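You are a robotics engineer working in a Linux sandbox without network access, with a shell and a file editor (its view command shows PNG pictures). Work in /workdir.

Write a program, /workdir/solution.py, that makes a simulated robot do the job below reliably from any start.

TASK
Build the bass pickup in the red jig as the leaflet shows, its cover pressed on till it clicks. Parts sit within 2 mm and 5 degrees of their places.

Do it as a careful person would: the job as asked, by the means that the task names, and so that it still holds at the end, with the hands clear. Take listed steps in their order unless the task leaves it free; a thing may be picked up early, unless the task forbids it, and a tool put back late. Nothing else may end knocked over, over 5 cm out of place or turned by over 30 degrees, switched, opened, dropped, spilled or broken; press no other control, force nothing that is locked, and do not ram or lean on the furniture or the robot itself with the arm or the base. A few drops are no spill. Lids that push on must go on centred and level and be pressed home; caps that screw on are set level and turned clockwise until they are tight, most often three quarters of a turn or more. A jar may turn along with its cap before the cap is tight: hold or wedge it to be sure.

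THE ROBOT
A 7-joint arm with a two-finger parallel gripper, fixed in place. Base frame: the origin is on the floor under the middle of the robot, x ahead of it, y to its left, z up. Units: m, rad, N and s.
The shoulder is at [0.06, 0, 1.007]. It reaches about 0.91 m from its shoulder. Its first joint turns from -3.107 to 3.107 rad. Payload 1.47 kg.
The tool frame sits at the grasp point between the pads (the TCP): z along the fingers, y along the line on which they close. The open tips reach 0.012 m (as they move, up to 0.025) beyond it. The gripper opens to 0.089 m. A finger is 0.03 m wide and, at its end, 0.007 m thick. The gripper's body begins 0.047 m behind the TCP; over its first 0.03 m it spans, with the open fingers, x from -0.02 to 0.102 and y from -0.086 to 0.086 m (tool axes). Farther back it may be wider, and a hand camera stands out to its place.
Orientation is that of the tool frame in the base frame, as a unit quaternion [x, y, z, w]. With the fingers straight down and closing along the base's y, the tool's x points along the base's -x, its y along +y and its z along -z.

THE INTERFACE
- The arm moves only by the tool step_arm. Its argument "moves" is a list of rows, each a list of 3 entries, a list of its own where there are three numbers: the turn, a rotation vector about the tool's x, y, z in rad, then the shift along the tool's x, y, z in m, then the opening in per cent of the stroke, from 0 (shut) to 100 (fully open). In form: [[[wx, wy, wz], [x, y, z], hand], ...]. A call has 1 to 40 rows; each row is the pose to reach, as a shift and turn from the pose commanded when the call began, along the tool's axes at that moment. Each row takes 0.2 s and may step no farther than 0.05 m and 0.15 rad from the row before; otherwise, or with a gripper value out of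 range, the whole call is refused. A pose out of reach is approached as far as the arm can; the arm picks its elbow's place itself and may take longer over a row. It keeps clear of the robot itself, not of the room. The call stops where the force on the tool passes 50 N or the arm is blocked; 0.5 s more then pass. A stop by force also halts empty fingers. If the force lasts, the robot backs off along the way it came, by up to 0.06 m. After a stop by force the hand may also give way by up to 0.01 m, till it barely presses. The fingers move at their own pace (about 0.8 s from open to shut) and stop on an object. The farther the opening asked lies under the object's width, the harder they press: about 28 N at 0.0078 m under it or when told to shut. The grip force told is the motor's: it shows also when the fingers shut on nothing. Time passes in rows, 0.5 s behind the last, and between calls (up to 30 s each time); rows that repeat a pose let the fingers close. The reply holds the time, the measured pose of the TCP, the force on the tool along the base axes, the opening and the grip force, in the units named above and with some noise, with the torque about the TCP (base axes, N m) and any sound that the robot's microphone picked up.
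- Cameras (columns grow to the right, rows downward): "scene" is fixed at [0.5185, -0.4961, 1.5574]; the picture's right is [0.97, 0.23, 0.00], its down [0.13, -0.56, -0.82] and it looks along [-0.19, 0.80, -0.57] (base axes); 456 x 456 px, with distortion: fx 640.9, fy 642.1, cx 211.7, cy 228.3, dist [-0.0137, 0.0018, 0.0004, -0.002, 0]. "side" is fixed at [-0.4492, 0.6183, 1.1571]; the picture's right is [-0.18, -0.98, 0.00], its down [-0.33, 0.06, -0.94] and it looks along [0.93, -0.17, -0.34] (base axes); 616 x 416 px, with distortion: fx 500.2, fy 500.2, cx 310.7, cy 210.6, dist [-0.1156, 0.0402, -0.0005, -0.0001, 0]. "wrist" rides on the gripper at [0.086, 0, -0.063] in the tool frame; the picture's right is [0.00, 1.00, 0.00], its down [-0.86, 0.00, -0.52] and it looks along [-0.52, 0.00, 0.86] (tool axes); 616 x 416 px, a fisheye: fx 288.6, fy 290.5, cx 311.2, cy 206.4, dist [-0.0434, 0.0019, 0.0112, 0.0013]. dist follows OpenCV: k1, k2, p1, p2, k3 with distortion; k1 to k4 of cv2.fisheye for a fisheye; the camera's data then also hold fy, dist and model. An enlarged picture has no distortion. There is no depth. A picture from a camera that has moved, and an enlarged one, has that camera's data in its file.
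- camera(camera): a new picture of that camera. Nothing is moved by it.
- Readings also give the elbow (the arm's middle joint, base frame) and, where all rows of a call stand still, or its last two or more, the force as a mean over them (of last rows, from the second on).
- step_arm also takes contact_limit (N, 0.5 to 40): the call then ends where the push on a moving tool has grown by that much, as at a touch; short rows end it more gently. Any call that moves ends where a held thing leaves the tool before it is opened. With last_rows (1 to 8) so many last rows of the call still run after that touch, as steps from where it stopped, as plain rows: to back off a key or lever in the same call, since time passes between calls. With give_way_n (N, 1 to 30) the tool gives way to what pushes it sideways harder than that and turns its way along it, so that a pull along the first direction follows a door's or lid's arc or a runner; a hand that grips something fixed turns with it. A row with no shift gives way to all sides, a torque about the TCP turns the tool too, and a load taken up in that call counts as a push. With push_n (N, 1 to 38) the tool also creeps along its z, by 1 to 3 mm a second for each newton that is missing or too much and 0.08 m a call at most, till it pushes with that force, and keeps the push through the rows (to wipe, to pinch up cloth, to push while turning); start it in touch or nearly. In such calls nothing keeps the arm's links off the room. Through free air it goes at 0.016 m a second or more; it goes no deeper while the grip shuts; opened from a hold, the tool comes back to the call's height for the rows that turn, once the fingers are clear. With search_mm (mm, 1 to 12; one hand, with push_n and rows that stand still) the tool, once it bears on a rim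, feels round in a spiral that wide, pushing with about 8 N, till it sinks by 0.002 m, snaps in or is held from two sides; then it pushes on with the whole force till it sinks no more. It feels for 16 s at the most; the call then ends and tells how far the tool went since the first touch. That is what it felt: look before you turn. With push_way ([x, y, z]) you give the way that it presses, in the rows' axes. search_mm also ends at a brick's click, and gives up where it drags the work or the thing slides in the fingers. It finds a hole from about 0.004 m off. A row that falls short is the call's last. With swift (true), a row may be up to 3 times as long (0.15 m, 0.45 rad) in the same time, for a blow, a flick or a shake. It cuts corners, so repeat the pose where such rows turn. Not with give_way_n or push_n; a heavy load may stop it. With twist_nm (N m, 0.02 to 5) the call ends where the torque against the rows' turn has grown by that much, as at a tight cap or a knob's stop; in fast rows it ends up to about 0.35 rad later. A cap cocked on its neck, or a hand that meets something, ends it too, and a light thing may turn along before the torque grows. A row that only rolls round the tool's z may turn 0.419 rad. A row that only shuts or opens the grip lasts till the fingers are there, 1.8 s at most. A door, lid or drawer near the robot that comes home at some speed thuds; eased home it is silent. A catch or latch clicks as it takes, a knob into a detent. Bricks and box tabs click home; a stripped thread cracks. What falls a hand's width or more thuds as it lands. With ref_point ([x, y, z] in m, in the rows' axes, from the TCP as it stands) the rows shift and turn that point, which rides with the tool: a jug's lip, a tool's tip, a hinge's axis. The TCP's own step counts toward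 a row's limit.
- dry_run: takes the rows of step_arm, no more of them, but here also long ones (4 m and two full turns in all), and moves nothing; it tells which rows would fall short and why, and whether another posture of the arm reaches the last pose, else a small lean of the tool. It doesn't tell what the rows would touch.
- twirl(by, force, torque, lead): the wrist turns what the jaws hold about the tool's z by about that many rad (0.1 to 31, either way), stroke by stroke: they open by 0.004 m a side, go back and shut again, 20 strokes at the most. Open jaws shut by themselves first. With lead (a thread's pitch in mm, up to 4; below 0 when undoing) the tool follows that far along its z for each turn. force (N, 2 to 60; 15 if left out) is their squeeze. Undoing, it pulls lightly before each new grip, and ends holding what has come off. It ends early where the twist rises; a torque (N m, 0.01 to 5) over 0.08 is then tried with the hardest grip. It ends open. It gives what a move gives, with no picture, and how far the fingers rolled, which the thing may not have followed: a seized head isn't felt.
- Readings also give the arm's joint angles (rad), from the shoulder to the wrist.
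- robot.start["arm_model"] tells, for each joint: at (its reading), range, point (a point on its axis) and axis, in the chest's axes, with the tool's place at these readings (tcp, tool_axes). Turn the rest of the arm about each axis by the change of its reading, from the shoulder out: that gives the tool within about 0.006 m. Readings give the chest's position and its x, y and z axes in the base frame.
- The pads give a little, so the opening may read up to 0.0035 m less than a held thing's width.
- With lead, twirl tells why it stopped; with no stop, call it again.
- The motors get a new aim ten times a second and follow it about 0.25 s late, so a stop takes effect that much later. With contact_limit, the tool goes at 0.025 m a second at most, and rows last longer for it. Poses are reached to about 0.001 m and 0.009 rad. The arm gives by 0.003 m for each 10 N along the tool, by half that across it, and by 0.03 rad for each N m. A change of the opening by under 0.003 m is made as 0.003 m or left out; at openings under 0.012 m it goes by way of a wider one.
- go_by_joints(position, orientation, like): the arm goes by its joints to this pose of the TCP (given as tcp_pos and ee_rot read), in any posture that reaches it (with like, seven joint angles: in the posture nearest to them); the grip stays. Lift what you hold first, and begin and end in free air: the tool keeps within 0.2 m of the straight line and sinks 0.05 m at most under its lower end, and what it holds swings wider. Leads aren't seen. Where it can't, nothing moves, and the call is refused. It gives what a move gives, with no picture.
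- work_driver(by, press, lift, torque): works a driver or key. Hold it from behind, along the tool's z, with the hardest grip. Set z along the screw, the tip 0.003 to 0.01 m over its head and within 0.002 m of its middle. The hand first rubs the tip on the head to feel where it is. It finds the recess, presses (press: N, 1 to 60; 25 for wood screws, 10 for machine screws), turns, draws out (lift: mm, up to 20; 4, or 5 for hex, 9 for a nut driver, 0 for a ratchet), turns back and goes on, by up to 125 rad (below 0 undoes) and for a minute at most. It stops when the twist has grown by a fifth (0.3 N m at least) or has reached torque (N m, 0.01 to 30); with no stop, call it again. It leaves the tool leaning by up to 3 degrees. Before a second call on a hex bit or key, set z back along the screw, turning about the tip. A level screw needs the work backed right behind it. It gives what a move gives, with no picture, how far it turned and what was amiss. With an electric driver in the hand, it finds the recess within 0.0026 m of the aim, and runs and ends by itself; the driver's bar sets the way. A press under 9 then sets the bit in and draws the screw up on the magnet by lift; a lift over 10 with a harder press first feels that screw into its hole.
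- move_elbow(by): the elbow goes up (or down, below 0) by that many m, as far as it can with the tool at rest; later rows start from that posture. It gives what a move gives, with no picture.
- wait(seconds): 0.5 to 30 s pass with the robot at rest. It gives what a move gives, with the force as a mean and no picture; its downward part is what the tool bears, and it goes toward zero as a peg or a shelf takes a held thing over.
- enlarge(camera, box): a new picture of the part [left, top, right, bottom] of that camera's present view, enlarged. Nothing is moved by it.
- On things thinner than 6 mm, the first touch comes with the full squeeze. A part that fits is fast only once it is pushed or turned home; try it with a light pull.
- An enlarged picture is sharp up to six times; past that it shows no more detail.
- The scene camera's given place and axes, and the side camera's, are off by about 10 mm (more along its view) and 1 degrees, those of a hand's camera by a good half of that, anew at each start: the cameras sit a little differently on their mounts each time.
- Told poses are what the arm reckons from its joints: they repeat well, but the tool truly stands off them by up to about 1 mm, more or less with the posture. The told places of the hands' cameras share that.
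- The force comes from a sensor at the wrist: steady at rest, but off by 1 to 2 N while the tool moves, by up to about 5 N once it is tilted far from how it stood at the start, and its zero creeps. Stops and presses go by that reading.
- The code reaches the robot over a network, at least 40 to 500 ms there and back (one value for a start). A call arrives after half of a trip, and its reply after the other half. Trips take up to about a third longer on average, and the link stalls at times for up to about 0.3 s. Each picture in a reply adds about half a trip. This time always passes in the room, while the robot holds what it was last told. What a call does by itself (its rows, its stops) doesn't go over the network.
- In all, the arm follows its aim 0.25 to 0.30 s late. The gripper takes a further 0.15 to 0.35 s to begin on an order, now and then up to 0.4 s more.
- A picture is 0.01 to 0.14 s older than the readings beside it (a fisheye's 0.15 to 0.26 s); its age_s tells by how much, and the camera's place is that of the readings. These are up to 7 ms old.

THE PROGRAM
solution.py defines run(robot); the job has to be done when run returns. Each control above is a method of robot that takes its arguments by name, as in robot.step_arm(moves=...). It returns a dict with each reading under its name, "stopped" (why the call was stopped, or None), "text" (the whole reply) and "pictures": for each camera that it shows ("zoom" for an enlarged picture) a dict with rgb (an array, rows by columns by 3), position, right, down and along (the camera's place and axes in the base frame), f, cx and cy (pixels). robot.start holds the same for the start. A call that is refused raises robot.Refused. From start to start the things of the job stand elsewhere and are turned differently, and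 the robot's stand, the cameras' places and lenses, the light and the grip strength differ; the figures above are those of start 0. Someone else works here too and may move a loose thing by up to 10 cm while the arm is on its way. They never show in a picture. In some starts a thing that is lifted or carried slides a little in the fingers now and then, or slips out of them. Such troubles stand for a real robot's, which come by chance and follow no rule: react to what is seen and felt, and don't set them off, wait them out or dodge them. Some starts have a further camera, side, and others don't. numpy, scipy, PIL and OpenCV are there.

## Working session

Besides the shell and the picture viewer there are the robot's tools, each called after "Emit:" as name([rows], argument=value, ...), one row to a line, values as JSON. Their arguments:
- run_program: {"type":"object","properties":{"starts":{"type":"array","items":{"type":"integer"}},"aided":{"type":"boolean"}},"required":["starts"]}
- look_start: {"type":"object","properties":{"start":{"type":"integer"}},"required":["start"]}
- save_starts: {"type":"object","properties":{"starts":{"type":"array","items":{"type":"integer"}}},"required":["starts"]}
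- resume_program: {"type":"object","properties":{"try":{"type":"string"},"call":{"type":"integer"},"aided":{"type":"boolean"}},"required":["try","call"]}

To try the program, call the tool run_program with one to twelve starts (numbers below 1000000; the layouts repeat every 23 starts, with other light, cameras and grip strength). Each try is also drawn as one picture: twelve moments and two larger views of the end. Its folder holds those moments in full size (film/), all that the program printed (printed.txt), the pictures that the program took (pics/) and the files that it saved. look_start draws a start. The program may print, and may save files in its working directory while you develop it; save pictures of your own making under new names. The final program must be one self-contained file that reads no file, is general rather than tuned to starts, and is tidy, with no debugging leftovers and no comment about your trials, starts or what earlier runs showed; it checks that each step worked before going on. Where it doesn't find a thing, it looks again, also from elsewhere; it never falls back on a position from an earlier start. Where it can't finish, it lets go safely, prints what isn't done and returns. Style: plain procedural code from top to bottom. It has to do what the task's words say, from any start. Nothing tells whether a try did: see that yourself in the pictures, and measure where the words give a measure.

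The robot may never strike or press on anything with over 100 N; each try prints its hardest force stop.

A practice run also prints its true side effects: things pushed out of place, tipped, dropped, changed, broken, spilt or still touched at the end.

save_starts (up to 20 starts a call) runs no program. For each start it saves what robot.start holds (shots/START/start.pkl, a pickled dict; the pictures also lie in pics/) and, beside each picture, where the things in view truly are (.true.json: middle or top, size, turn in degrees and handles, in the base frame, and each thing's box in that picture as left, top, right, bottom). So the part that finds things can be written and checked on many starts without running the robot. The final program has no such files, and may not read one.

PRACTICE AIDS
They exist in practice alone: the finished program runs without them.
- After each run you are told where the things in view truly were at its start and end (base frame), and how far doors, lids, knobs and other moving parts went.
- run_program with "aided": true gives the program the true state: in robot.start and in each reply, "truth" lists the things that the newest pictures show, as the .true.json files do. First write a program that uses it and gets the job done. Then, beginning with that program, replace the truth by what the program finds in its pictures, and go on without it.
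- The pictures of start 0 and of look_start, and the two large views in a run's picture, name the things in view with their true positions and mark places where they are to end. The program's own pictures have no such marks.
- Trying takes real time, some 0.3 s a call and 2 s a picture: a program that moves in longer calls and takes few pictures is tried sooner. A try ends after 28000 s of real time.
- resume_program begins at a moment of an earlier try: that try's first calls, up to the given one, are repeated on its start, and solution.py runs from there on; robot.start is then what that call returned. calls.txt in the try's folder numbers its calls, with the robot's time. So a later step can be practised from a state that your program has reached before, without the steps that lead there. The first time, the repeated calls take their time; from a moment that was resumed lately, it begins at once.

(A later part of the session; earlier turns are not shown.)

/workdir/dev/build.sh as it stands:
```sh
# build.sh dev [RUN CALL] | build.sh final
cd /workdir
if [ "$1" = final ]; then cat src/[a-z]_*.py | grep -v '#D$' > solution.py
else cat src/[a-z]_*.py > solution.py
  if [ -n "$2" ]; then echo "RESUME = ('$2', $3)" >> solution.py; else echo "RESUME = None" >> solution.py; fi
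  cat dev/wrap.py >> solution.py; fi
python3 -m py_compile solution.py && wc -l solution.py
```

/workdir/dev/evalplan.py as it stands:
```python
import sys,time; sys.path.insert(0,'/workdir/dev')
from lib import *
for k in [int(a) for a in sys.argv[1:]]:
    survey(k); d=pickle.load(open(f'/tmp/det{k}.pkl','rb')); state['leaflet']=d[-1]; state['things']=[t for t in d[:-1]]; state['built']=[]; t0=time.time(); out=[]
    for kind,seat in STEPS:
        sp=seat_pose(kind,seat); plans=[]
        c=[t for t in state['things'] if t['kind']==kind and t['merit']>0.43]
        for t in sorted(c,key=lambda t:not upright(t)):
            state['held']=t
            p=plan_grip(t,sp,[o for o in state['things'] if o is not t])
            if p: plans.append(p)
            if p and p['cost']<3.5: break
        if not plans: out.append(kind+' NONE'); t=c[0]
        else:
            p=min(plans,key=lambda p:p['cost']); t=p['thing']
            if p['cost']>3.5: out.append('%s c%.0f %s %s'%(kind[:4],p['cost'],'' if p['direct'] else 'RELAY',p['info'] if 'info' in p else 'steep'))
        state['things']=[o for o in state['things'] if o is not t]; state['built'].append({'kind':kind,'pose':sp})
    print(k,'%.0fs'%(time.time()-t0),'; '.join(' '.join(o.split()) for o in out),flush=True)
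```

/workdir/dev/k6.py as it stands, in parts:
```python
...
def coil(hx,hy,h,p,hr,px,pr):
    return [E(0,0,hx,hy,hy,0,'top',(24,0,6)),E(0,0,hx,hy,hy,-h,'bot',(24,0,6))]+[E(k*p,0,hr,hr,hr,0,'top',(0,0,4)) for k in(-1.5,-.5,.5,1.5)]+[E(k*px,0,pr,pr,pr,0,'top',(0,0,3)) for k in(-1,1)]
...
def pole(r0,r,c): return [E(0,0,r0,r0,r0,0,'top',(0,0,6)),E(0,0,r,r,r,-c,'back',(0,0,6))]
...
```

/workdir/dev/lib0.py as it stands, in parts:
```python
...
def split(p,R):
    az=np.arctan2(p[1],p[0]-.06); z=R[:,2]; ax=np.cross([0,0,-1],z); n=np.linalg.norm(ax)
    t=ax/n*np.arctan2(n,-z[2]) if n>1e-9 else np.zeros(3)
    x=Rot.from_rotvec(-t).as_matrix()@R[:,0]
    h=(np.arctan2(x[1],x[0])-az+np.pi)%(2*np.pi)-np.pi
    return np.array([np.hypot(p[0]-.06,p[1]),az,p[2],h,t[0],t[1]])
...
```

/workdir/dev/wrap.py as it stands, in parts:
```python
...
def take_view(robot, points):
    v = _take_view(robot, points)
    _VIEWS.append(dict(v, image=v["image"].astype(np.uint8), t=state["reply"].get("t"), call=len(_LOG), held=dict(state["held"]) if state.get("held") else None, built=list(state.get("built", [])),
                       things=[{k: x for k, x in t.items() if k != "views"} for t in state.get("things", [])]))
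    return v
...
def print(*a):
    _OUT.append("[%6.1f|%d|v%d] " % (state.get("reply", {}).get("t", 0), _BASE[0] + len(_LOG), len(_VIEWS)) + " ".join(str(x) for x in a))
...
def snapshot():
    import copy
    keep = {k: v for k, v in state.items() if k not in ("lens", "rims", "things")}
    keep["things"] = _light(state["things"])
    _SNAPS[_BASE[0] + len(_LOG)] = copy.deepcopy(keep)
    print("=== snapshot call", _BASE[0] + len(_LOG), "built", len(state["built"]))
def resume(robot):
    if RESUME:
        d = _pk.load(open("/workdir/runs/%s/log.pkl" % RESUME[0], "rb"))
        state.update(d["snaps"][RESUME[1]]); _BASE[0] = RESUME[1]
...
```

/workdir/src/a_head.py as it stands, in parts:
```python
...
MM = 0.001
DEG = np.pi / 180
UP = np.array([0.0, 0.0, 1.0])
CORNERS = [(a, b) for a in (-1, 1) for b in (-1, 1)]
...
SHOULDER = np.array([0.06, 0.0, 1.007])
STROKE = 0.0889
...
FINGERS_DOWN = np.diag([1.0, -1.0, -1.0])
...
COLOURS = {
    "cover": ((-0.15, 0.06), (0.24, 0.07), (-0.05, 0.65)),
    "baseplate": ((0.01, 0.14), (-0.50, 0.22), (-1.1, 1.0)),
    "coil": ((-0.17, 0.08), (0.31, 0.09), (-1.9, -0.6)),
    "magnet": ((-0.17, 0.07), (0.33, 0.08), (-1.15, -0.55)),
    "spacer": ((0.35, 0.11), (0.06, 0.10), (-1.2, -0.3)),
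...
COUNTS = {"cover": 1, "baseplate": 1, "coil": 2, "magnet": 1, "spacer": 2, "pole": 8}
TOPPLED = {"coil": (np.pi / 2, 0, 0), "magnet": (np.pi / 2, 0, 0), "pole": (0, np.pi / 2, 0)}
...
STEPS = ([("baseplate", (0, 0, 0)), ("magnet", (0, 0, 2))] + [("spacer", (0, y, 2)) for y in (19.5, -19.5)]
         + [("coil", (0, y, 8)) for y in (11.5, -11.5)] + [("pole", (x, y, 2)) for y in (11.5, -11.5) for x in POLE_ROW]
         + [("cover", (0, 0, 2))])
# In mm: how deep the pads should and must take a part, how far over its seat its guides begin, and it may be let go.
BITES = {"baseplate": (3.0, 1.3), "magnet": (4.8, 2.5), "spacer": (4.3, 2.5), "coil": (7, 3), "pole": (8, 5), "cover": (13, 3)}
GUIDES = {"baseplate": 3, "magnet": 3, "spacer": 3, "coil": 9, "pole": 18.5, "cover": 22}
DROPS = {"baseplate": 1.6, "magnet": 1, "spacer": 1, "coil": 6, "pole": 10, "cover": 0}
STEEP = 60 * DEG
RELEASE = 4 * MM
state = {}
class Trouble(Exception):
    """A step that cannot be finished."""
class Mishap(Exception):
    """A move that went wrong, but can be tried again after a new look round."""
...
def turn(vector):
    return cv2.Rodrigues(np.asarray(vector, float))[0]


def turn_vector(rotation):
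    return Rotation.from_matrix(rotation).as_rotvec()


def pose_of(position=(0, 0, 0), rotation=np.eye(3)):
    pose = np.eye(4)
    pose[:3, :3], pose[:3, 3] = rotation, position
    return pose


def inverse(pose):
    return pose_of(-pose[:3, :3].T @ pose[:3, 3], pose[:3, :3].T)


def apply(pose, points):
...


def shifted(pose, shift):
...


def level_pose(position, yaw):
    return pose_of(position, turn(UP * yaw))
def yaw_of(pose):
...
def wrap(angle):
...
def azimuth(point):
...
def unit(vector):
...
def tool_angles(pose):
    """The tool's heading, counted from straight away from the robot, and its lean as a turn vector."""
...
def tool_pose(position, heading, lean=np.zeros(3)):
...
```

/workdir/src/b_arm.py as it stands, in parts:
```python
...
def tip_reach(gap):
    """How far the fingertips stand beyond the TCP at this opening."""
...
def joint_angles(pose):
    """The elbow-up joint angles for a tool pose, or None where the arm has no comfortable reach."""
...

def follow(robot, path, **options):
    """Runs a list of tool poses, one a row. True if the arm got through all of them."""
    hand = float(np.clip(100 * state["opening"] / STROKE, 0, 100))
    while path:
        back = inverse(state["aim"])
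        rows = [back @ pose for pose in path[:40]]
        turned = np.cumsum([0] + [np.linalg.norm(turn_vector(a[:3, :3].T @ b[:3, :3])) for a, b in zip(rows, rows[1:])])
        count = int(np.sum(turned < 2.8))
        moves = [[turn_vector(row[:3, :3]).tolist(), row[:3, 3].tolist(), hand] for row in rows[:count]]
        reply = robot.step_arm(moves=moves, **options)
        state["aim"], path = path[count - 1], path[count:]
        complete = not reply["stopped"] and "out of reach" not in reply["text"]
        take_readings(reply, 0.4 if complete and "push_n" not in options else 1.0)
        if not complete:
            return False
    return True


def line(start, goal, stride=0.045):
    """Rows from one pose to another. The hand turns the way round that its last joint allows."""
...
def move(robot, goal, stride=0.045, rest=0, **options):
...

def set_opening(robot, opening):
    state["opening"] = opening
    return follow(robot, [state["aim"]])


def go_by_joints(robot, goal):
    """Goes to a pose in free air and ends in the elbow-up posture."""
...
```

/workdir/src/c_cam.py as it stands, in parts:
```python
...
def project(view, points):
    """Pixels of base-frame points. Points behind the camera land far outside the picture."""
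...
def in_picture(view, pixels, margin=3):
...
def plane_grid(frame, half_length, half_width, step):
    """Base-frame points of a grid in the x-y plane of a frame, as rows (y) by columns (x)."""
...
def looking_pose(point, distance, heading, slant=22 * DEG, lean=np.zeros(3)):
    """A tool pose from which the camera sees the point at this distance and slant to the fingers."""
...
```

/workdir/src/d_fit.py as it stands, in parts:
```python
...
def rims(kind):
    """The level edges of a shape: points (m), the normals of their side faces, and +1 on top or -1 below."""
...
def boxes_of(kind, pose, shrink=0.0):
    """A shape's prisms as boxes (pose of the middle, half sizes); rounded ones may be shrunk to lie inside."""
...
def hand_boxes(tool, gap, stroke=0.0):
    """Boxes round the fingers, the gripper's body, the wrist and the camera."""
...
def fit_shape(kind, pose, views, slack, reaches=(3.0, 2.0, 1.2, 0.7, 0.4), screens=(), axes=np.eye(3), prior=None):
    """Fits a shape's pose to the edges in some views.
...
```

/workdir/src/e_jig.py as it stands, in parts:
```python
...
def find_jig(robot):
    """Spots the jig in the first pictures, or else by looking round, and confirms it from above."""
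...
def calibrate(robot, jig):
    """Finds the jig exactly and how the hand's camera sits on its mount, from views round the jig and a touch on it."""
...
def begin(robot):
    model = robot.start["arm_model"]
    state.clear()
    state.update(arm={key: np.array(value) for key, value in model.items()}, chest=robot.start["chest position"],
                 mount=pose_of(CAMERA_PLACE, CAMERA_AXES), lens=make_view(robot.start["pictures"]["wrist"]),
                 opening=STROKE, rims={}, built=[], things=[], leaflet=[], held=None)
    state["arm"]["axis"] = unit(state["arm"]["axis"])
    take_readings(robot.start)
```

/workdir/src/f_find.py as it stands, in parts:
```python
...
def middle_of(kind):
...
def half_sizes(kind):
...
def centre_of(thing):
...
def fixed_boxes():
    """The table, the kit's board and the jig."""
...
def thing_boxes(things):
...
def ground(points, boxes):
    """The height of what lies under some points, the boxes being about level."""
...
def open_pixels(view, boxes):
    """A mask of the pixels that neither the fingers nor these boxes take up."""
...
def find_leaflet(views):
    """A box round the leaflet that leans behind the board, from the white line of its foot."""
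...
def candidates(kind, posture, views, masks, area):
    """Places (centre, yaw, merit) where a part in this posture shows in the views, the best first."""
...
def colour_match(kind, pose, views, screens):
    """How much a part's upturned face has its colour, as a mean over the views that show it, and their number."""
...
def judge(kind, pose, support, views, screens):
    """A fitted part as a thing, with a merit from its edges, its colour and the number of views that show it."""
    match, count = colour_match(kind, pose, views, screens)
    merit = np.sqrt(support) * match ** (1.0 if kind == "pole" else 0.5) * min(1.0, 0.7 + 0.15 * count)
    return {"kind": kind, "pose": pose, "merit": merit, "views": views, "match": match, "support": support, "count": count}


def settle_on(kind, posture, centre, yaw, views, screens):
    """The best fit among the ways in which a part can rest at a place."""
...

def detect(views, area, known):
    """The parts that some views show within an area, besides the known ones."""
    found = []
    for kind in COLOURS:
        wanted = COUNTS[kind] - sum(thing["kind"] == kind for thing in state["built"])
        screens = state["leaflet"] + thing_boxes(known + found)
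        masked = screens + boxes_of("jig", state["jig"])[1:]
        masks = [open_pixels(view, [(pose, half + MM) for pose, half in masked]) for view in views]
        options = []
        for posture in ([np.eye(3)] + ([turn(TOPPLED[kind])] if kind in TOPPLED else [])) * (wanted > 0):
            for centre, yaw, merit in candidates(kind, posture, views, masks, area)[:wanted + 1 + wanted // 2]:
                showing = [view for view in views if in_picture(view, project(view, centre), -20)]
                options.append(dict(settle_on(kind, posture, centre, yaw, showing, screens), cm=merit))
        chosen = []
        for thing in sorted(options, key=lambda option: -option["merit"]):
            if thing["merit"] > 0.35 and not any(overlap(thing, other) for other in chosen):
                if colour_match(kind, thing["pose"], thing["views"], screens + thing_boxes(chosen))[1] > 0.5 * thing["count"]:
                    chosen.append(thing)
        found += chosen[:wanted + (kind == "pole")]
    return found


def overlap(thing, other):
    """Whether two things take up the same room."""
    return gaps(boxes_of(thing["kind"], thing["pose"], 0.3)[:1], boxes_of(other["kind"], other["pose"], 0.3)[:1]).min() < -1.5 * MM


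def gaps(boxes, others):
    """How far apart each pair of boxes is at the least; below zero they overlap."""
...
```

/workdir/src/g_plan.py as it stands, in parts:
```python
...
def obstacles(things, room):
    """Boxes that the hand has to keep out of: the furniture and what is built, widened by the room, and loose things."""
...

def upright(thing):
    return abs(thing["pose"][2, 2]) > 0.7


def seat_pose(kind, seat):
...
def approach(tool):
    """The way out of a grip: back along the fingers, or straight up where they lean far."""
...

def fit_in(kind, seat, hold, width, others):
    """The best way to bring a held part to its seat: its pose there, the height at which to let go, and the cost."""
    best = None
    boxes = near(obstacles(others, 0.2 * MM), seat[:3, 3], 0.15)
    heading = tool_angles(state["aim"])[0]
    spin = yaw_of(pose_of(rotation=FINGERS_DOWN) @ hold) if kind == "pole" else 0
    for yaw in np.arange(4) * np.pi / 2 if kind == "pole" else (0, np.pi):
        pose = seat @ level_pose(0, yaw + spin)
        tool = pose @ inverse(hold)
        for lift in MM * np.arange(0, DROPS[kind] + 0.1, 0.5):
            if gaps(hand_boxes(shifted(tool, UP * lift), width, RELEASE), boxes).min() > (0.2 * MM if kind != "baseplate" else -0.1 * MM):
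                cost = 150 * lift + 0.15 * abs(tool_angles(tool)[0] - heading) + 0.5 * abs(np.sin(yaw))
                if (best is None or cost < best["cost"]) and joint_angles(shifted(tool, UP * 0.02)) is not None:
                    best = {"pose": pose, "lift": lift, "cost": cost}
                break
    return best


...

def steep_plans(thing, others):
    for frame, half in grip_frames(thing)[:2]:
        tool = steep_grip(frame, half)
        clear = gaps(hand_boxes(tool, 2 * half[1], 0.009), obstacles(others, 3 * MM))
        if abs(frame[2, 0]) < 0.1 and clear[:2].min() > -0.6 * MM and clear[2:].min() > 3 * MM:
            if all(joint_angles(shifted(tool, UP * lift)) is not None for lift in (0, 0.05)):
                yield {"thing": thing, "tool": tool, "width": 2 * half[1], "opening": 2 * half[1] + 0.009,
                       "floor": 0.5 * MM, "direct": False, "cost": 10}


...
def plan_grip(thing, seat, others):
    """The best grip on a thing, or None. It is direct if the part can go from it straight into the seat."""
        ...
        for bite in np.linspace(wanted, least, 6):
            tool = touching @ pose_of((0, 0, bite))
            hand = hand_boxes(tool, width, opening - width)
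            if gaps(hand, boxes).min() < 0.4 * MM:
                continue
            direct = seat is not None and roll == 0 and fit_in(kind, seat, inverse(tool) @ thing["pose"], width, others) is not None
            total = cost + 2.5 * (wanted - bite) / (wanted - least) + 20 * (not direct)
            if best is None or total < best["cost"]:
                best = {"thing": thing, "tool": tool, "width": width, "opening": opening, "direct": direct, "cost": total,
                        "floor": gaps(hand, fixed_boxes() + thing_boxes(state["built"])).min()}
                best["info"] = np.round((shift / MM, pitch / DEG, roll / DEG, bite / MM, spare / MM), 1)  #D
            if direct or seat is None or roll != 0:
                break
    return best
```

View /tmp/s.png

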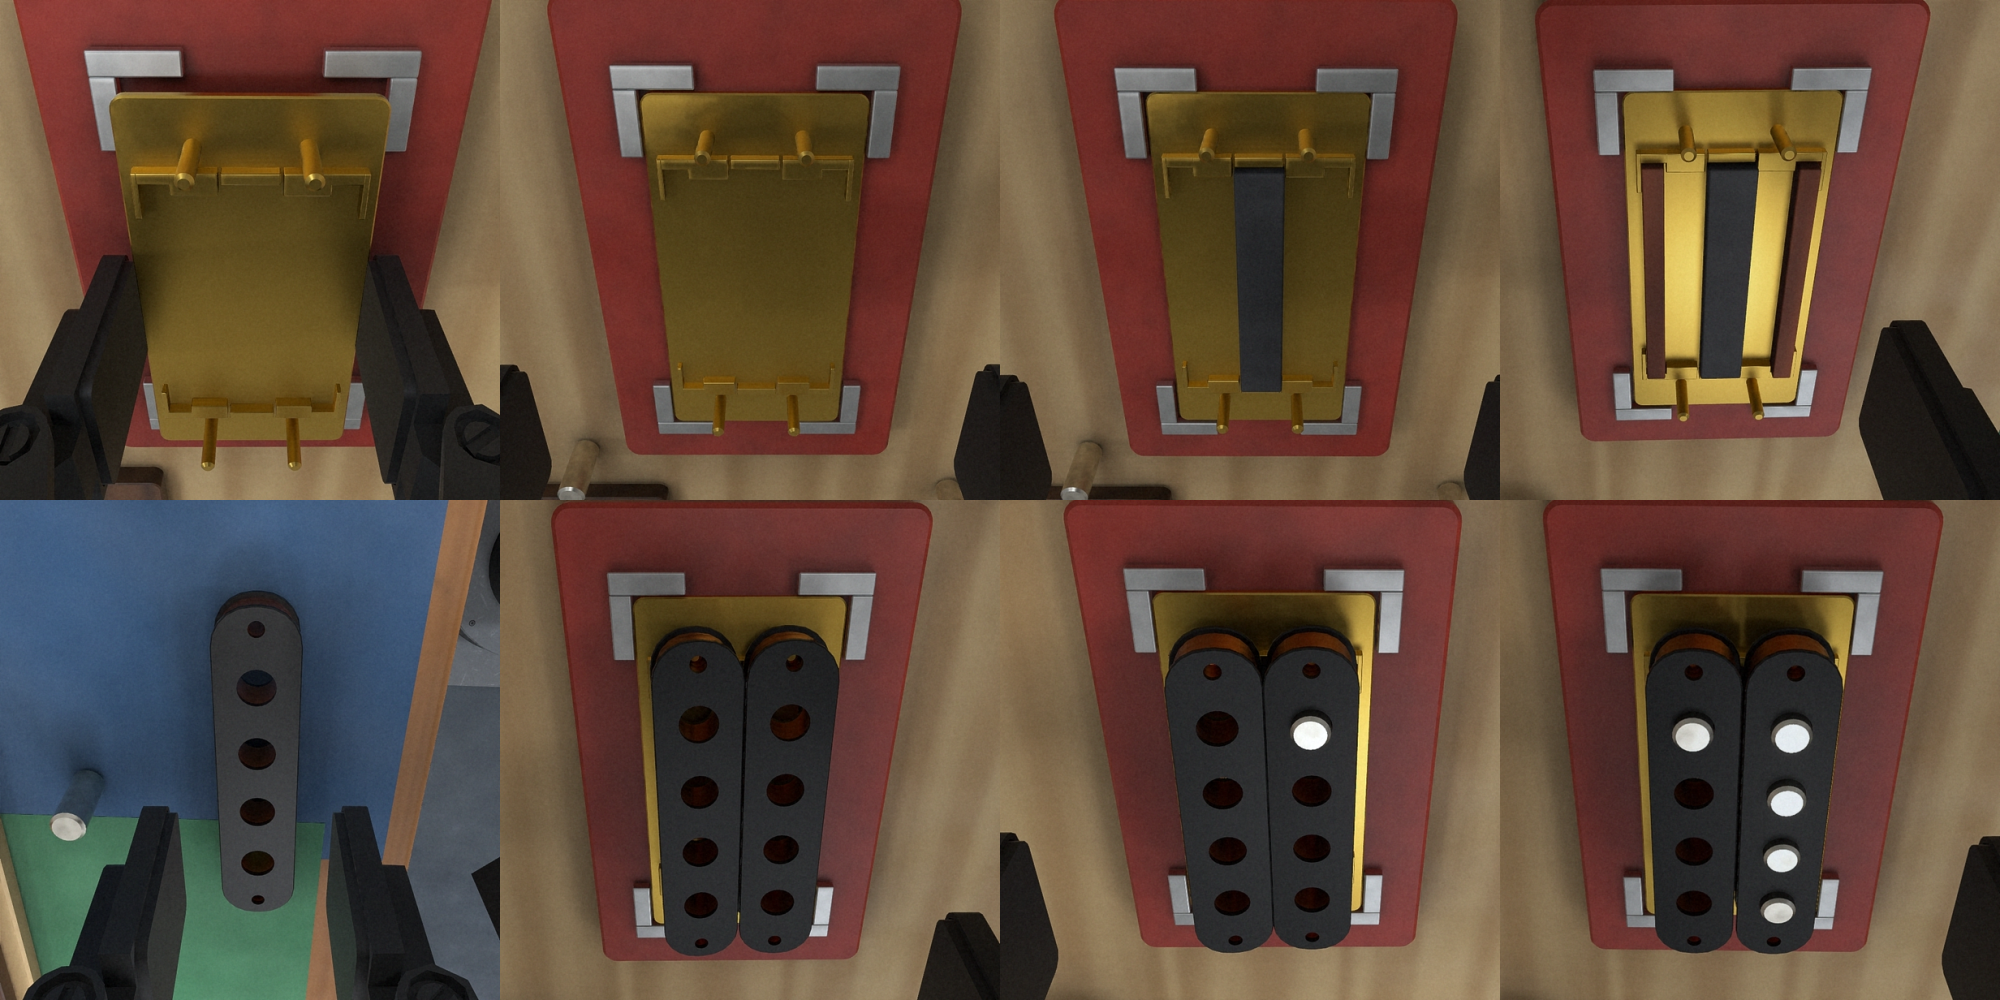

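```bash
cd /workdir
python3 - <<'E'
import re
p='src/f_find.py'
s=open(p).read()
i=s.index('def detect('); j=s.index('def overlap(')
s=s[:i]+'''def detect(kind, wanted, views, area, known):
    """The loose parts of one kind that some views show within an area, besides the known ones."""
    screens = state["leaflet"] + thing_boxes(known + state["built"])
    alike = [thing for thing in state["built"] if thing["kind"] in (kind, "magnet" if kind == "coil" else kind)]
    masked = state["leaflet"] + thing_boxes(known + alike) + boxes_of("jig", state["jig"])[1:]
    masks = [open_pixels(view, [(pose, half + MM) for pose, half in masked]) for view in views]
    options = []
    for posture in [np.eye(3)] + ([turn(TOPPLED[kind])] if kind in TOPPLED else []):
        for centre, yaw, _ in candidates(kind, posture, views, masks, area)[:wanted + 2 + wanted // 2]:
            showing = [view for view in views if in_picture(view, project(view, centre), -20)]
            options.append(settle_on(kind, posture, centre, yaw, showing, screens))
    chosen = []
    for thing in sorted(options, key=lambda option: -option["merit"]):
        if thing["merit"] > 0.35 and not any(overlap(thing, other) for other in chosen + alike):
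            if colour_match(kind, thing["pose"], thing["views"], screens + thing_boxes(chosen))[1] > 0.5 * thing["count"]:
                chosen.append(thing)
    return chosen[:wanted]


'''+s[j:]
s=s.replace('"views": views, "match": match, "support": support, "count": count}','"views": views, "count": count}')
open(p,'w').write(s)

p='src/b_arm.py'
s=open(p).read()
s=s.replace('''def follow(robot, path, **options):
    """Runs a list of tool poses, one a row. True if the arm got through all of them."""
    hand = float(np.clip(100 * state["opening"] / STROKE, 0, 100))
''','''def follow(robot, path, **options):
    """Runs a list of tool poses, one a row. True if the arm got through all of them."""
    hand = float(np.clip(100 * state["opening"] / STROKE, 0, 100))
''')
s=s.replace('''def set_opening(robot, opening):
    state["opening"] = opening
    return follow(robot, [state["aim"]])
''','''def push_down(robot, force, rows=3, **options):
    """Pushes straight down with this force from where the tool stands."""
    follow(robot, [state["aim"]] * rows, push_n=force, push_way=(state["aim"][:3, :3].T @ -UP).tolist(), **options)
''')
open(p,'w').write(s)

p='src/a_head.py'
s=open(p).read()
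s=s.replace('''BITES = {"baseplate": (3.0, 1.3), "magnet": (4.8, 2.5), "spacer": (4.3, 2.5), "coil": (7, 3), "pole": (8, 5), "cover": (13, 3)}''',
'''BITES = {"baseplate": (2.8, 1.3), "magnet": (4.8, 2.5), "spacer": (4.3, 2.5), "coil": (7, 3), "pole": (8, 5), "cover": (13, 3)}''')
s=s.replace('''DROPS = {"baseplate": 1.6, "magnet": 1, "spacer": 1, "coil": 6, "pole": 10, "cover": 0}''','''DROPS = {"baseplate": 1.6, "magnet": 1, "spacer": 1, "coil": 5.5, "pole": 10, "cover": 0}''')
open(p,'w').write(s)

p='src/g_plan.py'
s=open(p).read()
s=s.replace("def fit_in(kind, seat, hold, width, others):","def fit_in(kind, seat, hold, width, others, leeway=0.0):")
s=s.replace("np.arange(0, DROPS[kind] + 0.1, 0.5)","np.arange(0, DROPS[kind] + leeway + 0.1, 0.5)")
s=s.replace("150 * lift +","(20 if kind == \"pole\" else 150) * lift +")
s+='''def rest_attitude(held):
    """How to lean the hand to set the held part down the right way up, and the tool's height over the ground then."""
    kind, hold = held["kind"], held["hold"]
    axis = hold[:3, 2] * (-1 if hold[2, 2] > 0 else 1)
    if kind == "pole" and axis[2] > -np.cos(36 * DEG):
        axis = unit(axis * axis[2] - UP)
    normal = np.cross(axis, -UP)
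    options = []
    for angle in np.linspace(1, 0, 6) * min(np.arccos(np.clip(-axis[2], -1, 1)), 33 * DEG):
        tool = pose_of(rotation=FINGERS_DOWN @ turn(unit(normal) * angle))
        part = bottom_of(kind, tool @ hold)
        drop = max(0.0, part - lowest(hand_boxes(tool, held["width"], RELEASE)))
        options.append((max(drop, 1.5 * MM) - 0.003 * angle, tool, drop - part))
    return min(options, key=lambda option: option[0])[1:]


def plan_rest(held):
    """A tool pose that sets the held part on a free, level spot from which it can be taken well."""
    kind = held["kind"]
    attitude, height = rest_attitude(held)
    boxes = obstacles(state["things"], 4 * MM)
    spots = [apply(state["jig"], (x, y, 0)) for x in np.arange(-0.24, 0.35, 0.02) for y in np.arange(-0.17, 0.09, 0.02)]
    spots.sort(key=lambda spot: abs(np.linalg.norm((spot - SHOULDER)[:2]) - 0.53) + 0.4 * np.linalg.norm(spot - state["jig"][:3, 3]))
    for margin in (0.024, 0.014):
        for spot in spots:
            for heading in DEG * np.array((0, -30, 30, -60, 60, -90, 90, -120, 120, -150, 150)):
                tool = level_pose(0, azimuth(spot) + heading) @ attitude
                tool = shifted(tool, spot * (1, 1, 0) - apply(tool @ held["hold"], middle_of(kind)) * (1, 1, 0))
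                tool = shifted(tool, UP * (ground(spot, fixed_boxes()) + height))
                thing = {"kind": kind, "pose": tool @ held["hold"]}
                frame = level_pose(spot, yaw_of(thing["pose"]))
                half = np.abs(frame[:3, :3].T @ thing["pose"][:3, :3]) @ half_sizes(kind) + margin
                under = ground(plane_grid(frame, half[0], half[1], 0.004), fixed_boxes() + thing_boxes(state["things"]))
                if np.ptp(under) > MM or under.max() > state["jig"][2, 3] - MM:
                    continue
                if gaps(hand_boxes(shifted(tool, UP * MM), held["width"], 0.012), boxes).min() < 0 or joint_angles(tool) is None:
                    continue
                if kind != "pole" or upright(thing) or next(steep_plans(laid_flat(thing), state["things"], 0.008), None):
                    return tool
    return None


def laid_flat(pole):
    """A lying pole as it comes to rest when it is let go."""
    centre, axis = centre_of(pole), unit(pole["pose"][:3, 2] * (1, 1, 0))
    centre[2] = ground(centre, fixed_boxes()) + half_sizes("pole")[0]
    rotation = np.stack([UP, np.cross(axis, UP), axis], 1)
    return {"kind": "pole", "pose": pose_of(centre - rotation @ middle_of("pole"), rotation)}


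'''
s=s.replace('''def steep_plans(thing, others):
''','''def steep_plans(thing, others, room=3 * MM):
''').replace("obstacles(others, 3 * MM))","obstacles(others, room))")
s=s.replace('''def upright(thing):''','''def lowest(boxes):
    return min(pose[2, 3] - np.abs(pose[2, :3]) @ half for pose, half in boxes)


def bottom_of(kind, pose):
    """The height of a part's lowest point."""
    return apply(pose, rims(kind)[0])[:, 2].min()


def upright(thing):''')
open(p,'w').write(s)
E
cat > src/h_do.py <<'E'
# ---------------------------------------------------------------- moving over the bench

def carried_boxes(tool):
    held = state["held"]
    load = boxes_of(held["kind"], tool @ held["hold"])[:1] if held else []
    return hand_boxes(tool, max(state["gap"], state["opening"])) + load


def raised(tool, height):
    """The pose, lifted if need be, so that the hand and its load stay this high over the jig."""
    return shifted(tool, UP * max(0.0, state["jig"][2, 3] + height - lowest(carried_boxes(tool))))


def check_load():
    held = state["held"]
    if held and state["gap"] < max(MM, held["width"] - 0.005):
        state["held"] = None
        raise Mishap("the %s is not in the fingers" % held["kind"])


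def travel(robot, goal):
    """Takes the hand to a pose by a way over the parts and clear of the leaflet, and lets it come to rest."""
    start = state["aim"]
    for height in (0.036, 0.07, 0.11, 0.16):
        way = [raised(pose, height) for pose in [start] + line(start, goal, 0.04)]
        if all(gaps(carried_boxes(pose), [sheet]).min() > 0.01 for pose in way[1:-1] for sheet in state["leaflet"]):
            break
    way = [start] + [shifted(start, UP * 0.006)] * bool(state["held"]) + way + [goal]
    rows = [row for a, b in zip(way, way[1:]) if np.abs(a - b).max() > 1e-4 for row in line(a, b, 0.049)]
    if not follow(robot, rows + [goal] * 2):
        print("travel stopped", state["reply"]["text"].split("\n")[-1])  #D
        check_load()
        move(robot, raised(state["aim"], 0.1))
        if not (go_by_joints(robot, raised(goal, 0.09)) and move(robot, goal, rest=2)):
            check_load()
            raise Mishap("the arm did not get where it should")
    check_load()


def straighten_arm(robot, point):
    """Undoes the elbow's drift to one side, on the way toward a point."""
    if abs(state["joints"][2]) > 0.6:
        high = raised(state["aim"], 0.11)
        move(robot, high)
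        between = apply(state["jig"], (apply(inverse(state["jig"]), point)[0] / 2, -0.05, 0.15))
        go_by_joints(robot, tool_pose(between, np.clip(tool_angles(high)[0], -2.5, 2.5)))


def let_go(robot):
    """Opens the fingers a little and draws them back from the part."""
    state["opening"], state["held"] = state["gap"] + RELEASE + 0.4 * MM, None
    start = state["aim"]
    follow(robot, [start] * 3 + [shifted(start, approach(start) * lift) for lift in (0.004, 0.012, 0.025, 0.04)] + [shifted(start, approach(start) * 0.04)] * 2)


# ---------------------------------------------------------------- looking for the parts

def viewpoints(point, distance, headings):
    """Reachable poses from which the camera looks down on a point."""
    for heading, lean in headings:
        toward = azimuth(point) + heading * DEG
        pose = looking_pose(point, distance, heading * DEG, 20 * DEG, lean * DEG * np.array([np.sin(toward), -np.cos(toward), 0]))
        pose = raised(pose, 0.036)
        clear = all(gaps(hand_boxes(pose, STROKE), [sheet]).min() > 0.015 for sheet in state["leaflet"])
        if clear and np.linalg.norm((apply(pose, (0, 0, -0.3)) - SHOULDER)[:2]) > 0.2 and joint_angles(pose) is not None:
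            yield pose


def missing(kind):
    return COUNTS[kind] - sum(thing["kind"] == kind for thing in state["built"])


def survey(robot, wide=False):
    """Looks over the whole kit and lists the loose parts. The wide look covers more, and from the other side."""
    state["opening"] = STROKE
    views = []
    headings = [(-70, 14), (-40, 14), (-110, 14), (-20, 20), (0, 28), (-150, 14), (70, 14)]
    headings = [(-heading if wide else heading, lean) for heading, lean in headings]
    columns, rows = ((-0.3, -0.13, 0.04, 0.21, 0.38), (0.08, -0.16)) if wide else ((-0.2, -0.04, 0.12, 0.28), (0.04, -0.12))
    for index, x in enumerate(columns):
        for y in rows[::(-1) ** index]:
            point = apply(state["jig"], (x, y, -0.01))
            pose = next(viewpoints(point, 0.27, headings), None)
            if pose is not None:
                straighten_arm(robot, point)
                travel(robot, pose)
                views.append(take_view(robot, apply(state["jig"], [(x + 0.14 * a, y + 0.14 * b, -0.01) for a, b in CORNERS])))
    state["leaflet"] = state["leaflet"] or find_leaflet(views)
    area = state["jig"] @ pose_of((0.04, -0.02, 0)), 0.4 + 0.1 * wide, 0.22 + 0.04 * wide
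    state["things"] = []
    for kind in COLOURS:
        if missing(kind):
            state["things"] += detect(kind, missing(kind), views, area, state["things"])
    for thing in state["things"]:  #D
        print("  ", thing["kind"], (apply(inverse(state["jig"]), centre_of(thing)) / MM).round(1), "up %.2f merit %.2f" % (thing["pose"][2, 2], thing["merit"]))  #D


def inspect(robot, kind, point):
    """Looks at one part from close by and from three sides, and lists it as a loose part."""
    state["opening"] = STROKE
    reach = half_sizes(kind).max() + 0.03
    poses = list(viewpoints(point, 0.17, [(heading, lean) for lean in (0, 14, 28) for heading in range(-150, 151, 30)]))
    views, eyes = [], [state["aim"] @ state["mount"]]
    for count in range(3):
        if poses:
            apart = [min(np.linalg.norm((pose @ state["mount"] - eye)[:3, 3]) for eye in eyes[count > 0:]) for pose in poses]
            turning = [abs(tool_angles(pose)[0] - tool_angles(state["aim"])[0]) for pose in poses]
            pose = poses.pop(int(np.argmax(np.minimum(apart, 0.09) * count - 0.01 * np.array(turning))))
            travel(robot, pose)
            eyes.append(pose @ state["mount"])
            views.append(take_view(robot, point + reach * np.array([(a, b, 0) for a, b in CORNERS])))
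    area = level_pose(np.r_[point[:2], state["jig"][2, 3]], 0), reach + 0.02, reach + 0.02
    found = detect(kind, 1, views, area, state["things"]) if views else []
    if not found:
        raise Mishap("the %s is not where it was expected" % kind)
    print("inspected", kind, (apply(inverse(state["jig"]), centre_of(found[0])) / MM).round(1), "up", found[0]["pose"][2, :3].round(2), "merit %.2f" % found[0]["merit"], "off", ((centre_of(found[0]) - point) / MM).round(1))  #D
    state["things"].append(dict(found[0], inspected=True))


# ---------------------------------------------------------------- taking and placing parts

def corners_of(kind, pose, margin=0.0):
    half = half_sizes(kind) + margin
    return apply(pose, [middle_of(kind) + half * (a, b, c) for a, b in CORNERS for c in (-1, 1)])


def others_than(thing):
    return [other for other in state["things"] if other is not thing]


def plain(thing):
    """Whether a part's pose is known well enough to plan a grip on it."""
    return thing.get("inspected") or (abs(thing["pose"][2, 2]) > 0.995 and thing["merit"] > 0.6)


def choose(robot, kind, seat):
    """The plan for the part of this kind that is easiest to take; doubtful parts are first looked at closely."""
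    while True:
        best = None
        things = [thing for thing in state["things"] if thing["kind"] == kind]
        for thing in sorted(things, key=lambda thing: (not upright(thing), not plain(thing), -thing["merit"])):
            if not plain(thing):
                state["things"] = others_than(thing)
                inspect(robot, kind, centre_of(thing))
                break
            plan = plan_grip(thing, seat, others_than(thing))
            if plan and (best is None or plan["cost"] < best["cost"]):
                best = plan
            if best and best["cost"] < 15:
                return best
        else:
            return best


def pick(robot, plan):
    """Looks at a part from close by, corrects the grip to where it lies, and shuts the fingers on it."""
    thing, kind = plan["thing"], plan["thing"]["kind"]
    straighten_arm(robot, centre_of(thing))
    state["opening"] = plan["opening"]
    back = approach(plan["tool"])
    travel(robot, shifted(plan["tool"], back * 0.035))
    view = take_view(robot, corners_of(kind, thing["pose"], 0.012))
    screens = state["leaflet"] + thing_boxes(others_than(thing) + state["built"]) + boxes_of("board", state["jig"])
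    slack = (3, 3, 0.4, 0.3, 0.3, 0.01 if kind == "pole" and upright(thing) else 3)
    pose, support = fit_shape(kind, thing["pose"], [view], slack, screens=screens)
    match = colour_match(kind, pose, [view], screens)[0]
    change = pose @ inverse(thing["pose"])
    print("pick", kind, plan.get("info"), "cost %.1f floor %.1f" % (plan["cost"], plan["floor"] / MM), "support %.2f match %.2f" % (support, match),  #D
          "moved", ((apply(change, centre_of(thing)) - centre_of(thing)) / MM).round(1), (turn_vector(change[:3, :3]) / DEG).round(1))  #D
    if support < 0.4 or match < 0.1:
        raise Mishap("the %s is no longer where it was seen" % kind)
    thing["pose"], tool = pose, change @ plan["tool"]
    sink = tip_reach(plan["width"]) - tip_reach(plan["opening"]) + 0.002 if plan["to_floor"] else 0.0
    rows = [shifted(tool, back * height) for height in np.r_[0.025, 0.016, np.arange(0.012, 0.0041, -0.002), np.arange(0.003, -sink - 1e-4, -0.001)]]
    reached = follow(robot, rows + rows[-1:], contact_limit=3)
    short = (state["tool"][:3, 3] - tool[:3, 3]) @ back
    if not reached and short > 0.002:
        print("short", short / MM, state["reply"]["text"].split("\n")[-1])  #D
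        move(robot, shifted(tool, back * 0.03))
        raise Mishap("the fingers met something on their way to the %s" % kind)
    state["opening"] = 0.0
    follow(robot, [state["aim"]] * 3)
    hold = inverse(state["tool"]) @ pose
    hold = shifted(hold, (0, -apply(hold, middle_of(kind))[1], 0))
    state.update(things=others_than(thing), held={"kind": kind, "hold": hold, "width": plan["width"]})
    print("  closed: short %.1f gap %.1f of %.1f" % (short / MM, state["gap"] / MM, plan["width"] / MM), "force", state["reply"]["force"], state["reply"]["finger_force"])  #D
    check_load()


def look_at_hold(view):
    """Refits how the held part sits between the pads, where it may have slid or swung."""
    held, tool = state["held"], view["tool"]
    kind, prior = held["kind"], tool @ held["hold"]
    spin = 0.01 if kind == "pole" and abs(held["hold"][2, 2]) > 0.9 else 0.7
    pose, support = fit_shape(kind, prior, [view], (1.5, 0.5, 0.8, 0.5, 4, spin), axes=tool[:3, :3])
    pads = pose_of((0, 0, tip_reach(held["width"]) - 0.003))
    if support < 0.7 or np.abs(corners_of(kind, pose) - corners_of(kind, prior)).max() > 0.002:
        for x, z, pitch in [(x, z, pitch) for x in (0, -4, 4) for z in (0, 3, 6) for pitch in (0, -9, 9)]:
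            start = tool @ pads @ pose_of(MM * np.array([x, 0, z]), turn((0, pitch * DEG, 0))) @ inverse(pads) @ held["hold"]
            fit = fit_shape(kind, start, [view], (2, 0.5, 2, 3, 8, spin), axes=tool[:3, :3])
            if fit[1] > support + 0.03:
                pose, support = fit
    change = inverse(tool) @ pose @ inverse(held["hold"])  #D
    print("  hold support %.2f" % support, "shift", ((apply(inverse(tool) @ pose, middle_of(held["kind"])) - apply(held["hold"], middle_of(held["kind"]))) / MM).round(1), (turn_vector(change[:3, :3]) / DEG).round(1))  #D
    if support > 0.35:
        held["hold"] = inverse(tool) @ pose


def look_at_seat(view, kind, seat, screens):
    """Where a view shows a seat to be, by what forms it: the jig, the baseplate or a pole's coil."""
    pose = seat_pose(kind, seat)
    bases = [thing for thing in state["built"] if thing["kind"] == ("coil" if kind == "pole" else "baseplate")]
    base = min(bases, key=lambda thing: np.linalg.norm(centre_of(thing) - pose[:3, 3]), default={"kind": "jig", "pose": state["jig"]})
    screens = screens + thing_boxes([thing for thing in state["built"] if thing is not base])
    seen, support = fit_shape(base["kind"], base["pose"], [view], (1.5, 1.5, 0.4, 0.2, 0.2, 1), (2, 1.2, 0.7, 0.4, 0.4), screens)
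    print("  base", base["kind"], "support %.2f" % support, ((seen[:3, 3] - base["pose"][:3, 3]) / MM).round(1), (turn_vector(seen[:3, :3] @ base["pose"][:3, :3].T) / DEG).round(1))  #D
    return seen @ inverse(base["pose"]) @ pose if support > 0.35 else pose


def seated(robot, kind, seat, rise=0.0):
    """The part's pose if a new picture shows it in its seat, or at most this far over it; else None."""
    view = take_view(robot, corners_of("baseplate", state["jig"], 0.012))
    home = look_at_seat(view, kind, seat, boxes_of(kind, seat_pose(kind, seat)))
    screens = [] if kind == "cover" else thing_boxes(state["built"])
    slack = (0.6, 0.6, 2, 0.3, 0.3, 0.01) if kind == "pole" else (0.8, 1.5, 2, 2, 2, 2)
    pose, support = fit_shape(kind, shifted(home, UP * rise / 2), [view], slack, screens=screens, axes=home[:3, :3])
    off = corners_of(kind, pose) - corners_of(kind, home)
    match = colour_match(kind, pose, [view], screens)[0]
    print("  seated support %.2f match %.2f" % (support, match), "side %.1f z %.1f..%.1f" % (np.abs(off[:, :2]).max() / MM, off[:, 2].min() / MM, off[:, 2].max() / MM))  #D
    good = support > 0.45 and match > 0.15 and np.abs(off[:, :2]).max() < 0.002 and off[:, 2].max() < rise + 0.0018
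    return pose if good else None


def lower_into(robot, seat):
    """Aligns the held part with its seat by eye and lowers it. True if it went in, None if it cannot from this grip."""
    held = state["held"]
    kind, entry = held["kind"], GUIDES[held["kind"]] * MM
    seating = fit_in(kind, seat_pose(kind, seat), held["hold"], held["width"], state["things"], 2.5)
    if seating is None:
        return None
    travel(robot, shifted(seating["pose"], UP * (entry + 0.006)) @ inverse(held["hold"]))
    view = take_view(robot, np.r_[corners_of("baseplate", state["jig"], 0.008), corners_of(kind, state["tool"] @ held["hold"], 0.004)])
    look_at_hold(view)
    target = look_at_seat(view, kind, seat, boxes_of(kind, view["tool"] @ held["hold"]))
    seating = fit_in(kind, target, held["hold"], held["width"], state["things"], 2.5)
    if seating is None:
        return None
    home, lift = seating["pose"] @ inverse(held["hold"]), seating["lift"]
    move(robot, shifted(home, UP * (entry + 0.003)), 0.01, rest=1)
    print("  over", ((state["tool"][:3, 3] - home[:3, 3]) / MM).round(1), "lift", lift / MM)  #D
    heights = np.r_[entry + MM * np.arange(2, -2.1, -1), np.arange(entry - 0.004, -0.003, -0.002)]
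    end = lift if lift else -0.002
    follow(robot, [shifted(home, UP * height) for height in np.r_[heights[heights > end], end, end]], contact_limit=3)
    print("  down", ((state["tool"][:3, 3] - home[:3, 3]) / MM).round(1), state["reply"]["force"], bool(state["reply"]["stopped"]))  #D
    check_load()
    allowed = {"pole": 0.014, "cover": 0.006}.get(kind, lift + 0.0015)
    if state["tool"][2, 3] - home[2, 3] > allowed:
        push_down(robot, 8, search_mm=3)
        print("  search", ((state["tool"][:3, 3] - home[:3, 3]) / MM).round(1), state["reply"]["force"], state["reply"]["text"].split("\n")[-1][:80])  #D
        check_load()
    return bool(state["tool"][2, 3] - home[2, 3] < allowed)


def insert(robot, seat):
    """Puts the held part into its seat and checks that it sits there. If it will not go in, it stays in the hand."""
    kind = state["held"]["kind"]
    rise = 0.006 * (kind == "cover")
    for _ in range(3):
        result = lower_into(robot, seat)
        if result is None:
            return
        if result or seated(robot, kind, seat, rise) is not None:
            break
    else:
        return
    let_go(robot)
    pose = seated(robot, kind, seat, rise)
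    nominal = seat_pose(kind, seat)
    if pose is None:
        inspect(robot, kind, apply(nominal, middle_of(kind)))
    else:
        state["built"].append({"kind": kind, "pose": level_pose(np.r_[pose[:2, 3], nominal[2, 3]], yaw_of(pose)) if kind == "baseplate" else nominal})


def set_down(robot):
    """Sets the held part down on a free spot, and returns where its middle is."""
    held = state["held"]
    for looked in (False, True):
        tool = plan_rest(held)
        if tool is None:
            raise Trouble("there is no free spot for the %s" % held["kind"])
        travel(robot, shifted(tool, UP * (0.008 if looked else 0.02)))
        if not looked:
            look_at_hold(take_view(robot, corners_of(held["kind"], state["tool"] @ held["hold"], 0.01)))
    move(robot, shifted(tool, -UP * 0.004), 0.001, contact_limit=2)
    print("set down", held["kind"], (apply(inverse(state["jig"]), apply(state["tool"] @ held["hold"], middle_of(held["kind"]))) / MM).round(1), "up", (state["tool"] @ held["hold"])[2, :3].round(2), "dz %.1f" % ((state["tool"][2, 3] - tool[2, 3]) / MM), state["reply"]["force"])  #D
    check_load()
    centre = apply(state["tool"] @ held["hold"], middle_of(held["kind"]))
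    let_go(robot)
    return centre


def build_in(robot, kind, seat):
    """One step of the leaflet. A part that lies badly is first set down elsewhere and taken again."""
    done, mishaps = len(state["built"]), 0
    for _ in range(12):
        try:
            if state["stale"] and not state["held"]:
                survey(robot, wide=state["stale"] > 1)
                state["stale"] = 0
            if not state["held"]:
                plan = choose(robot, kind, seat_pose(kind, seat))
                if plan is None:
                    raise Mishap("no %s was found that can be taken" % kind)
                pick(robot, plan)
                if plan["direct"]:
                    insert(robot, seat)
            if state["held"]:
                inspect(robot, kind, set_down(robot))
        except Mishap as mishap:
            print("Trying again:", mishap)
            mishaps += 1
            state["stale"] = 1 + (mishaps % 2 == 0)
        if len(state["built"]) > done:
            return
    raise Trouble("the %s could not be put in" % kind)


def press_cover(robot):
    """Presses on the cover's middle with shut fingers till it clicks."""
    cover = state["built"][-1]["pose"]
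    top = apply(cover, 2 * middle_of("cover"))
    state["opening"] = 0.0
    heading = min((wrap(yaw_of(cover) + flip - azimuth(top)) for flip in (0, np.pi)), key=lambda h: abs(h - tool_angles(state["aim"])[0]))
    tool = tool_pose(top + UP * tip_reach(0), heading)
    travel(robot, shifted(tool, UP * 0.015))
    move(robot, shifted(tool, -UP * 0.003), 0.0015, contact_limit=3)
    print("touch %.1f" % ((state["tool"][2, 3] - tool[2, 3]) / MM), state["reply"]["text"].split("\n")[13:])  #D
    for force in (12, 20, 28, 36):
        push_down(robot, force, 10)
        print("press", force, "%.1f" % ((state["tool"][2, 3] - tool[2, 3]) / MM), state["reply"]["force"], state["reply"]["text"].split("\n")[13:])  #D
        if "click" in state["reply"]["text"]:
            break
    move(robot, shifted(tool, UP * 0.008))
    move(robot, shifted(tool, -UP * 0.003), 0.001, contact_limit=2.5)
    print("touch %.1f" % ((state["tool"][2, 3] - tool[2, 3]) / MM))  #D
    move(robot, shifted(tool, UP * 0.04), rest=2)
    take_view(robot, corners_of("baseplate", state["jig"], 0.012))  #D


E
cat > src/z_main.py <<'E'
def run(robot):
    begin(robot)
    resume(robot)  #D
    try:
        if "jig" not in state:  #D
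            calibrate(robot, find_jig(robot))
        for kind, seat in STEPS[len(state["built"]):]:
            snapshot()  #D
            build_in(robot, kind, seat)
        snapshot()  #D
        press_cover(robot)
    except Trouble as trouble:
        print("Not done:", trouble)
E
python3 - <<'E'
p='/workdir/src/e_jig.py'
s=open(p).read()
s=s.replace("held=None)","held=None, stale=1)")
open(p,'w').write(s)
p='/workdir/src/g_plan.py'
s=open(p).read()
s=s.replace('''"floor": 0.5 * MM, "direct": False''','''"floor": 0.5 * MM, "to_floor": True, "direct": False''')
s=s.replace('''                best = {"thing": thing, "tool": tool, "width": width, "opening": opening, "direct": direct, "cost": total,
                        "floor": gaps(hand, fixed_boxes() + thing_boxes(state["built"])).min()}
''','''                floor = gaps(hand, fixed_boxes() + thing_boxes(state["built"])).min()
                best = {"thing": thing, "tool": tool, "width": width, "opening": opening, "direct": direct, "cost": total,
                        "floor": floor, "to_floor": floor < MM and bite < 2.6 * MM}
''')
open(p,'w').write(s)
E
bash dev/build.sh dev
(timeout 500 python3 dev/evalplan.py 0 1 2 3 4 5 6 7 8 9 10 11 > /tmp/e1.txt 2>&1 &) ; timeout 500 python3 dev/evalplan.py 12 13 14 15 16 17 18 19 20 21 22 > /tmp/e2.txt 2>&1; sleep 20; cat /tmp/e1.txt /tmp/e2.txt
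```

```text
1462 solution.py
0 16s magn c25 RELAY [ 9. 24. 0. 4.8 3. ]; spacer NONE; cove c50 RELAY [-36. 24. -12. 3. 5.5]
1 11s spacer NONE; cove c4 [ 0. 32. 0. 13. 5.5]
2 3s pole c26 RELAY [ 9. 32. 0. 4.2 3. ]
3 3s 
4 10s spac c4 [-13. 18. 0. 3.9 4. ]; pole NONE; cove c4 [ 0. 32. 0. 13. 5.5]
5 3s 
6 18s baseplate NONE; pole c10 RELAY steep; pole c28 RELAY [ 9. 24. 0. 4.2 2. ]; pole NONE
7 9s magnet NONE; pole c22 RELAY [-9. 0. 0. 3.8 4. ]
8 9s base c4 [0. 0. 0. 1.6 3. ]; spac c6 [ 0. 32. 0. 4.3 3. ]; cove c50 RELAY [-36. 24. -12. 3. 5.5]
9 4s 
10 4s pole c25 RELAY [ 9. 18. 0. 4.2 3. ]
12 3s pole c26 RELAY [ 9. 24. 0. 3.8 3. ]
13 10s pole c25 RELAY [ 9. 24. 0. 4.2 3. ]
14 23s pole NONE
15 17s pole NONE
16 4s cove c4 [ 0. 32. 0. 13. 5.5]
17 2s 
18 3s pole c22 RELAY [-9. 0. 0. 3.8 4. ]; pole c26 RELAY [ 4. 24. 0. 3.4 3. ]
19 6s baseplate NONE
20 4s spac c8 [36. 32. 0. 4.3 3. ]; pole c21 RELAY [-9. 0. 0. 4.2 5.5]
21 3s 
22 3s 
```

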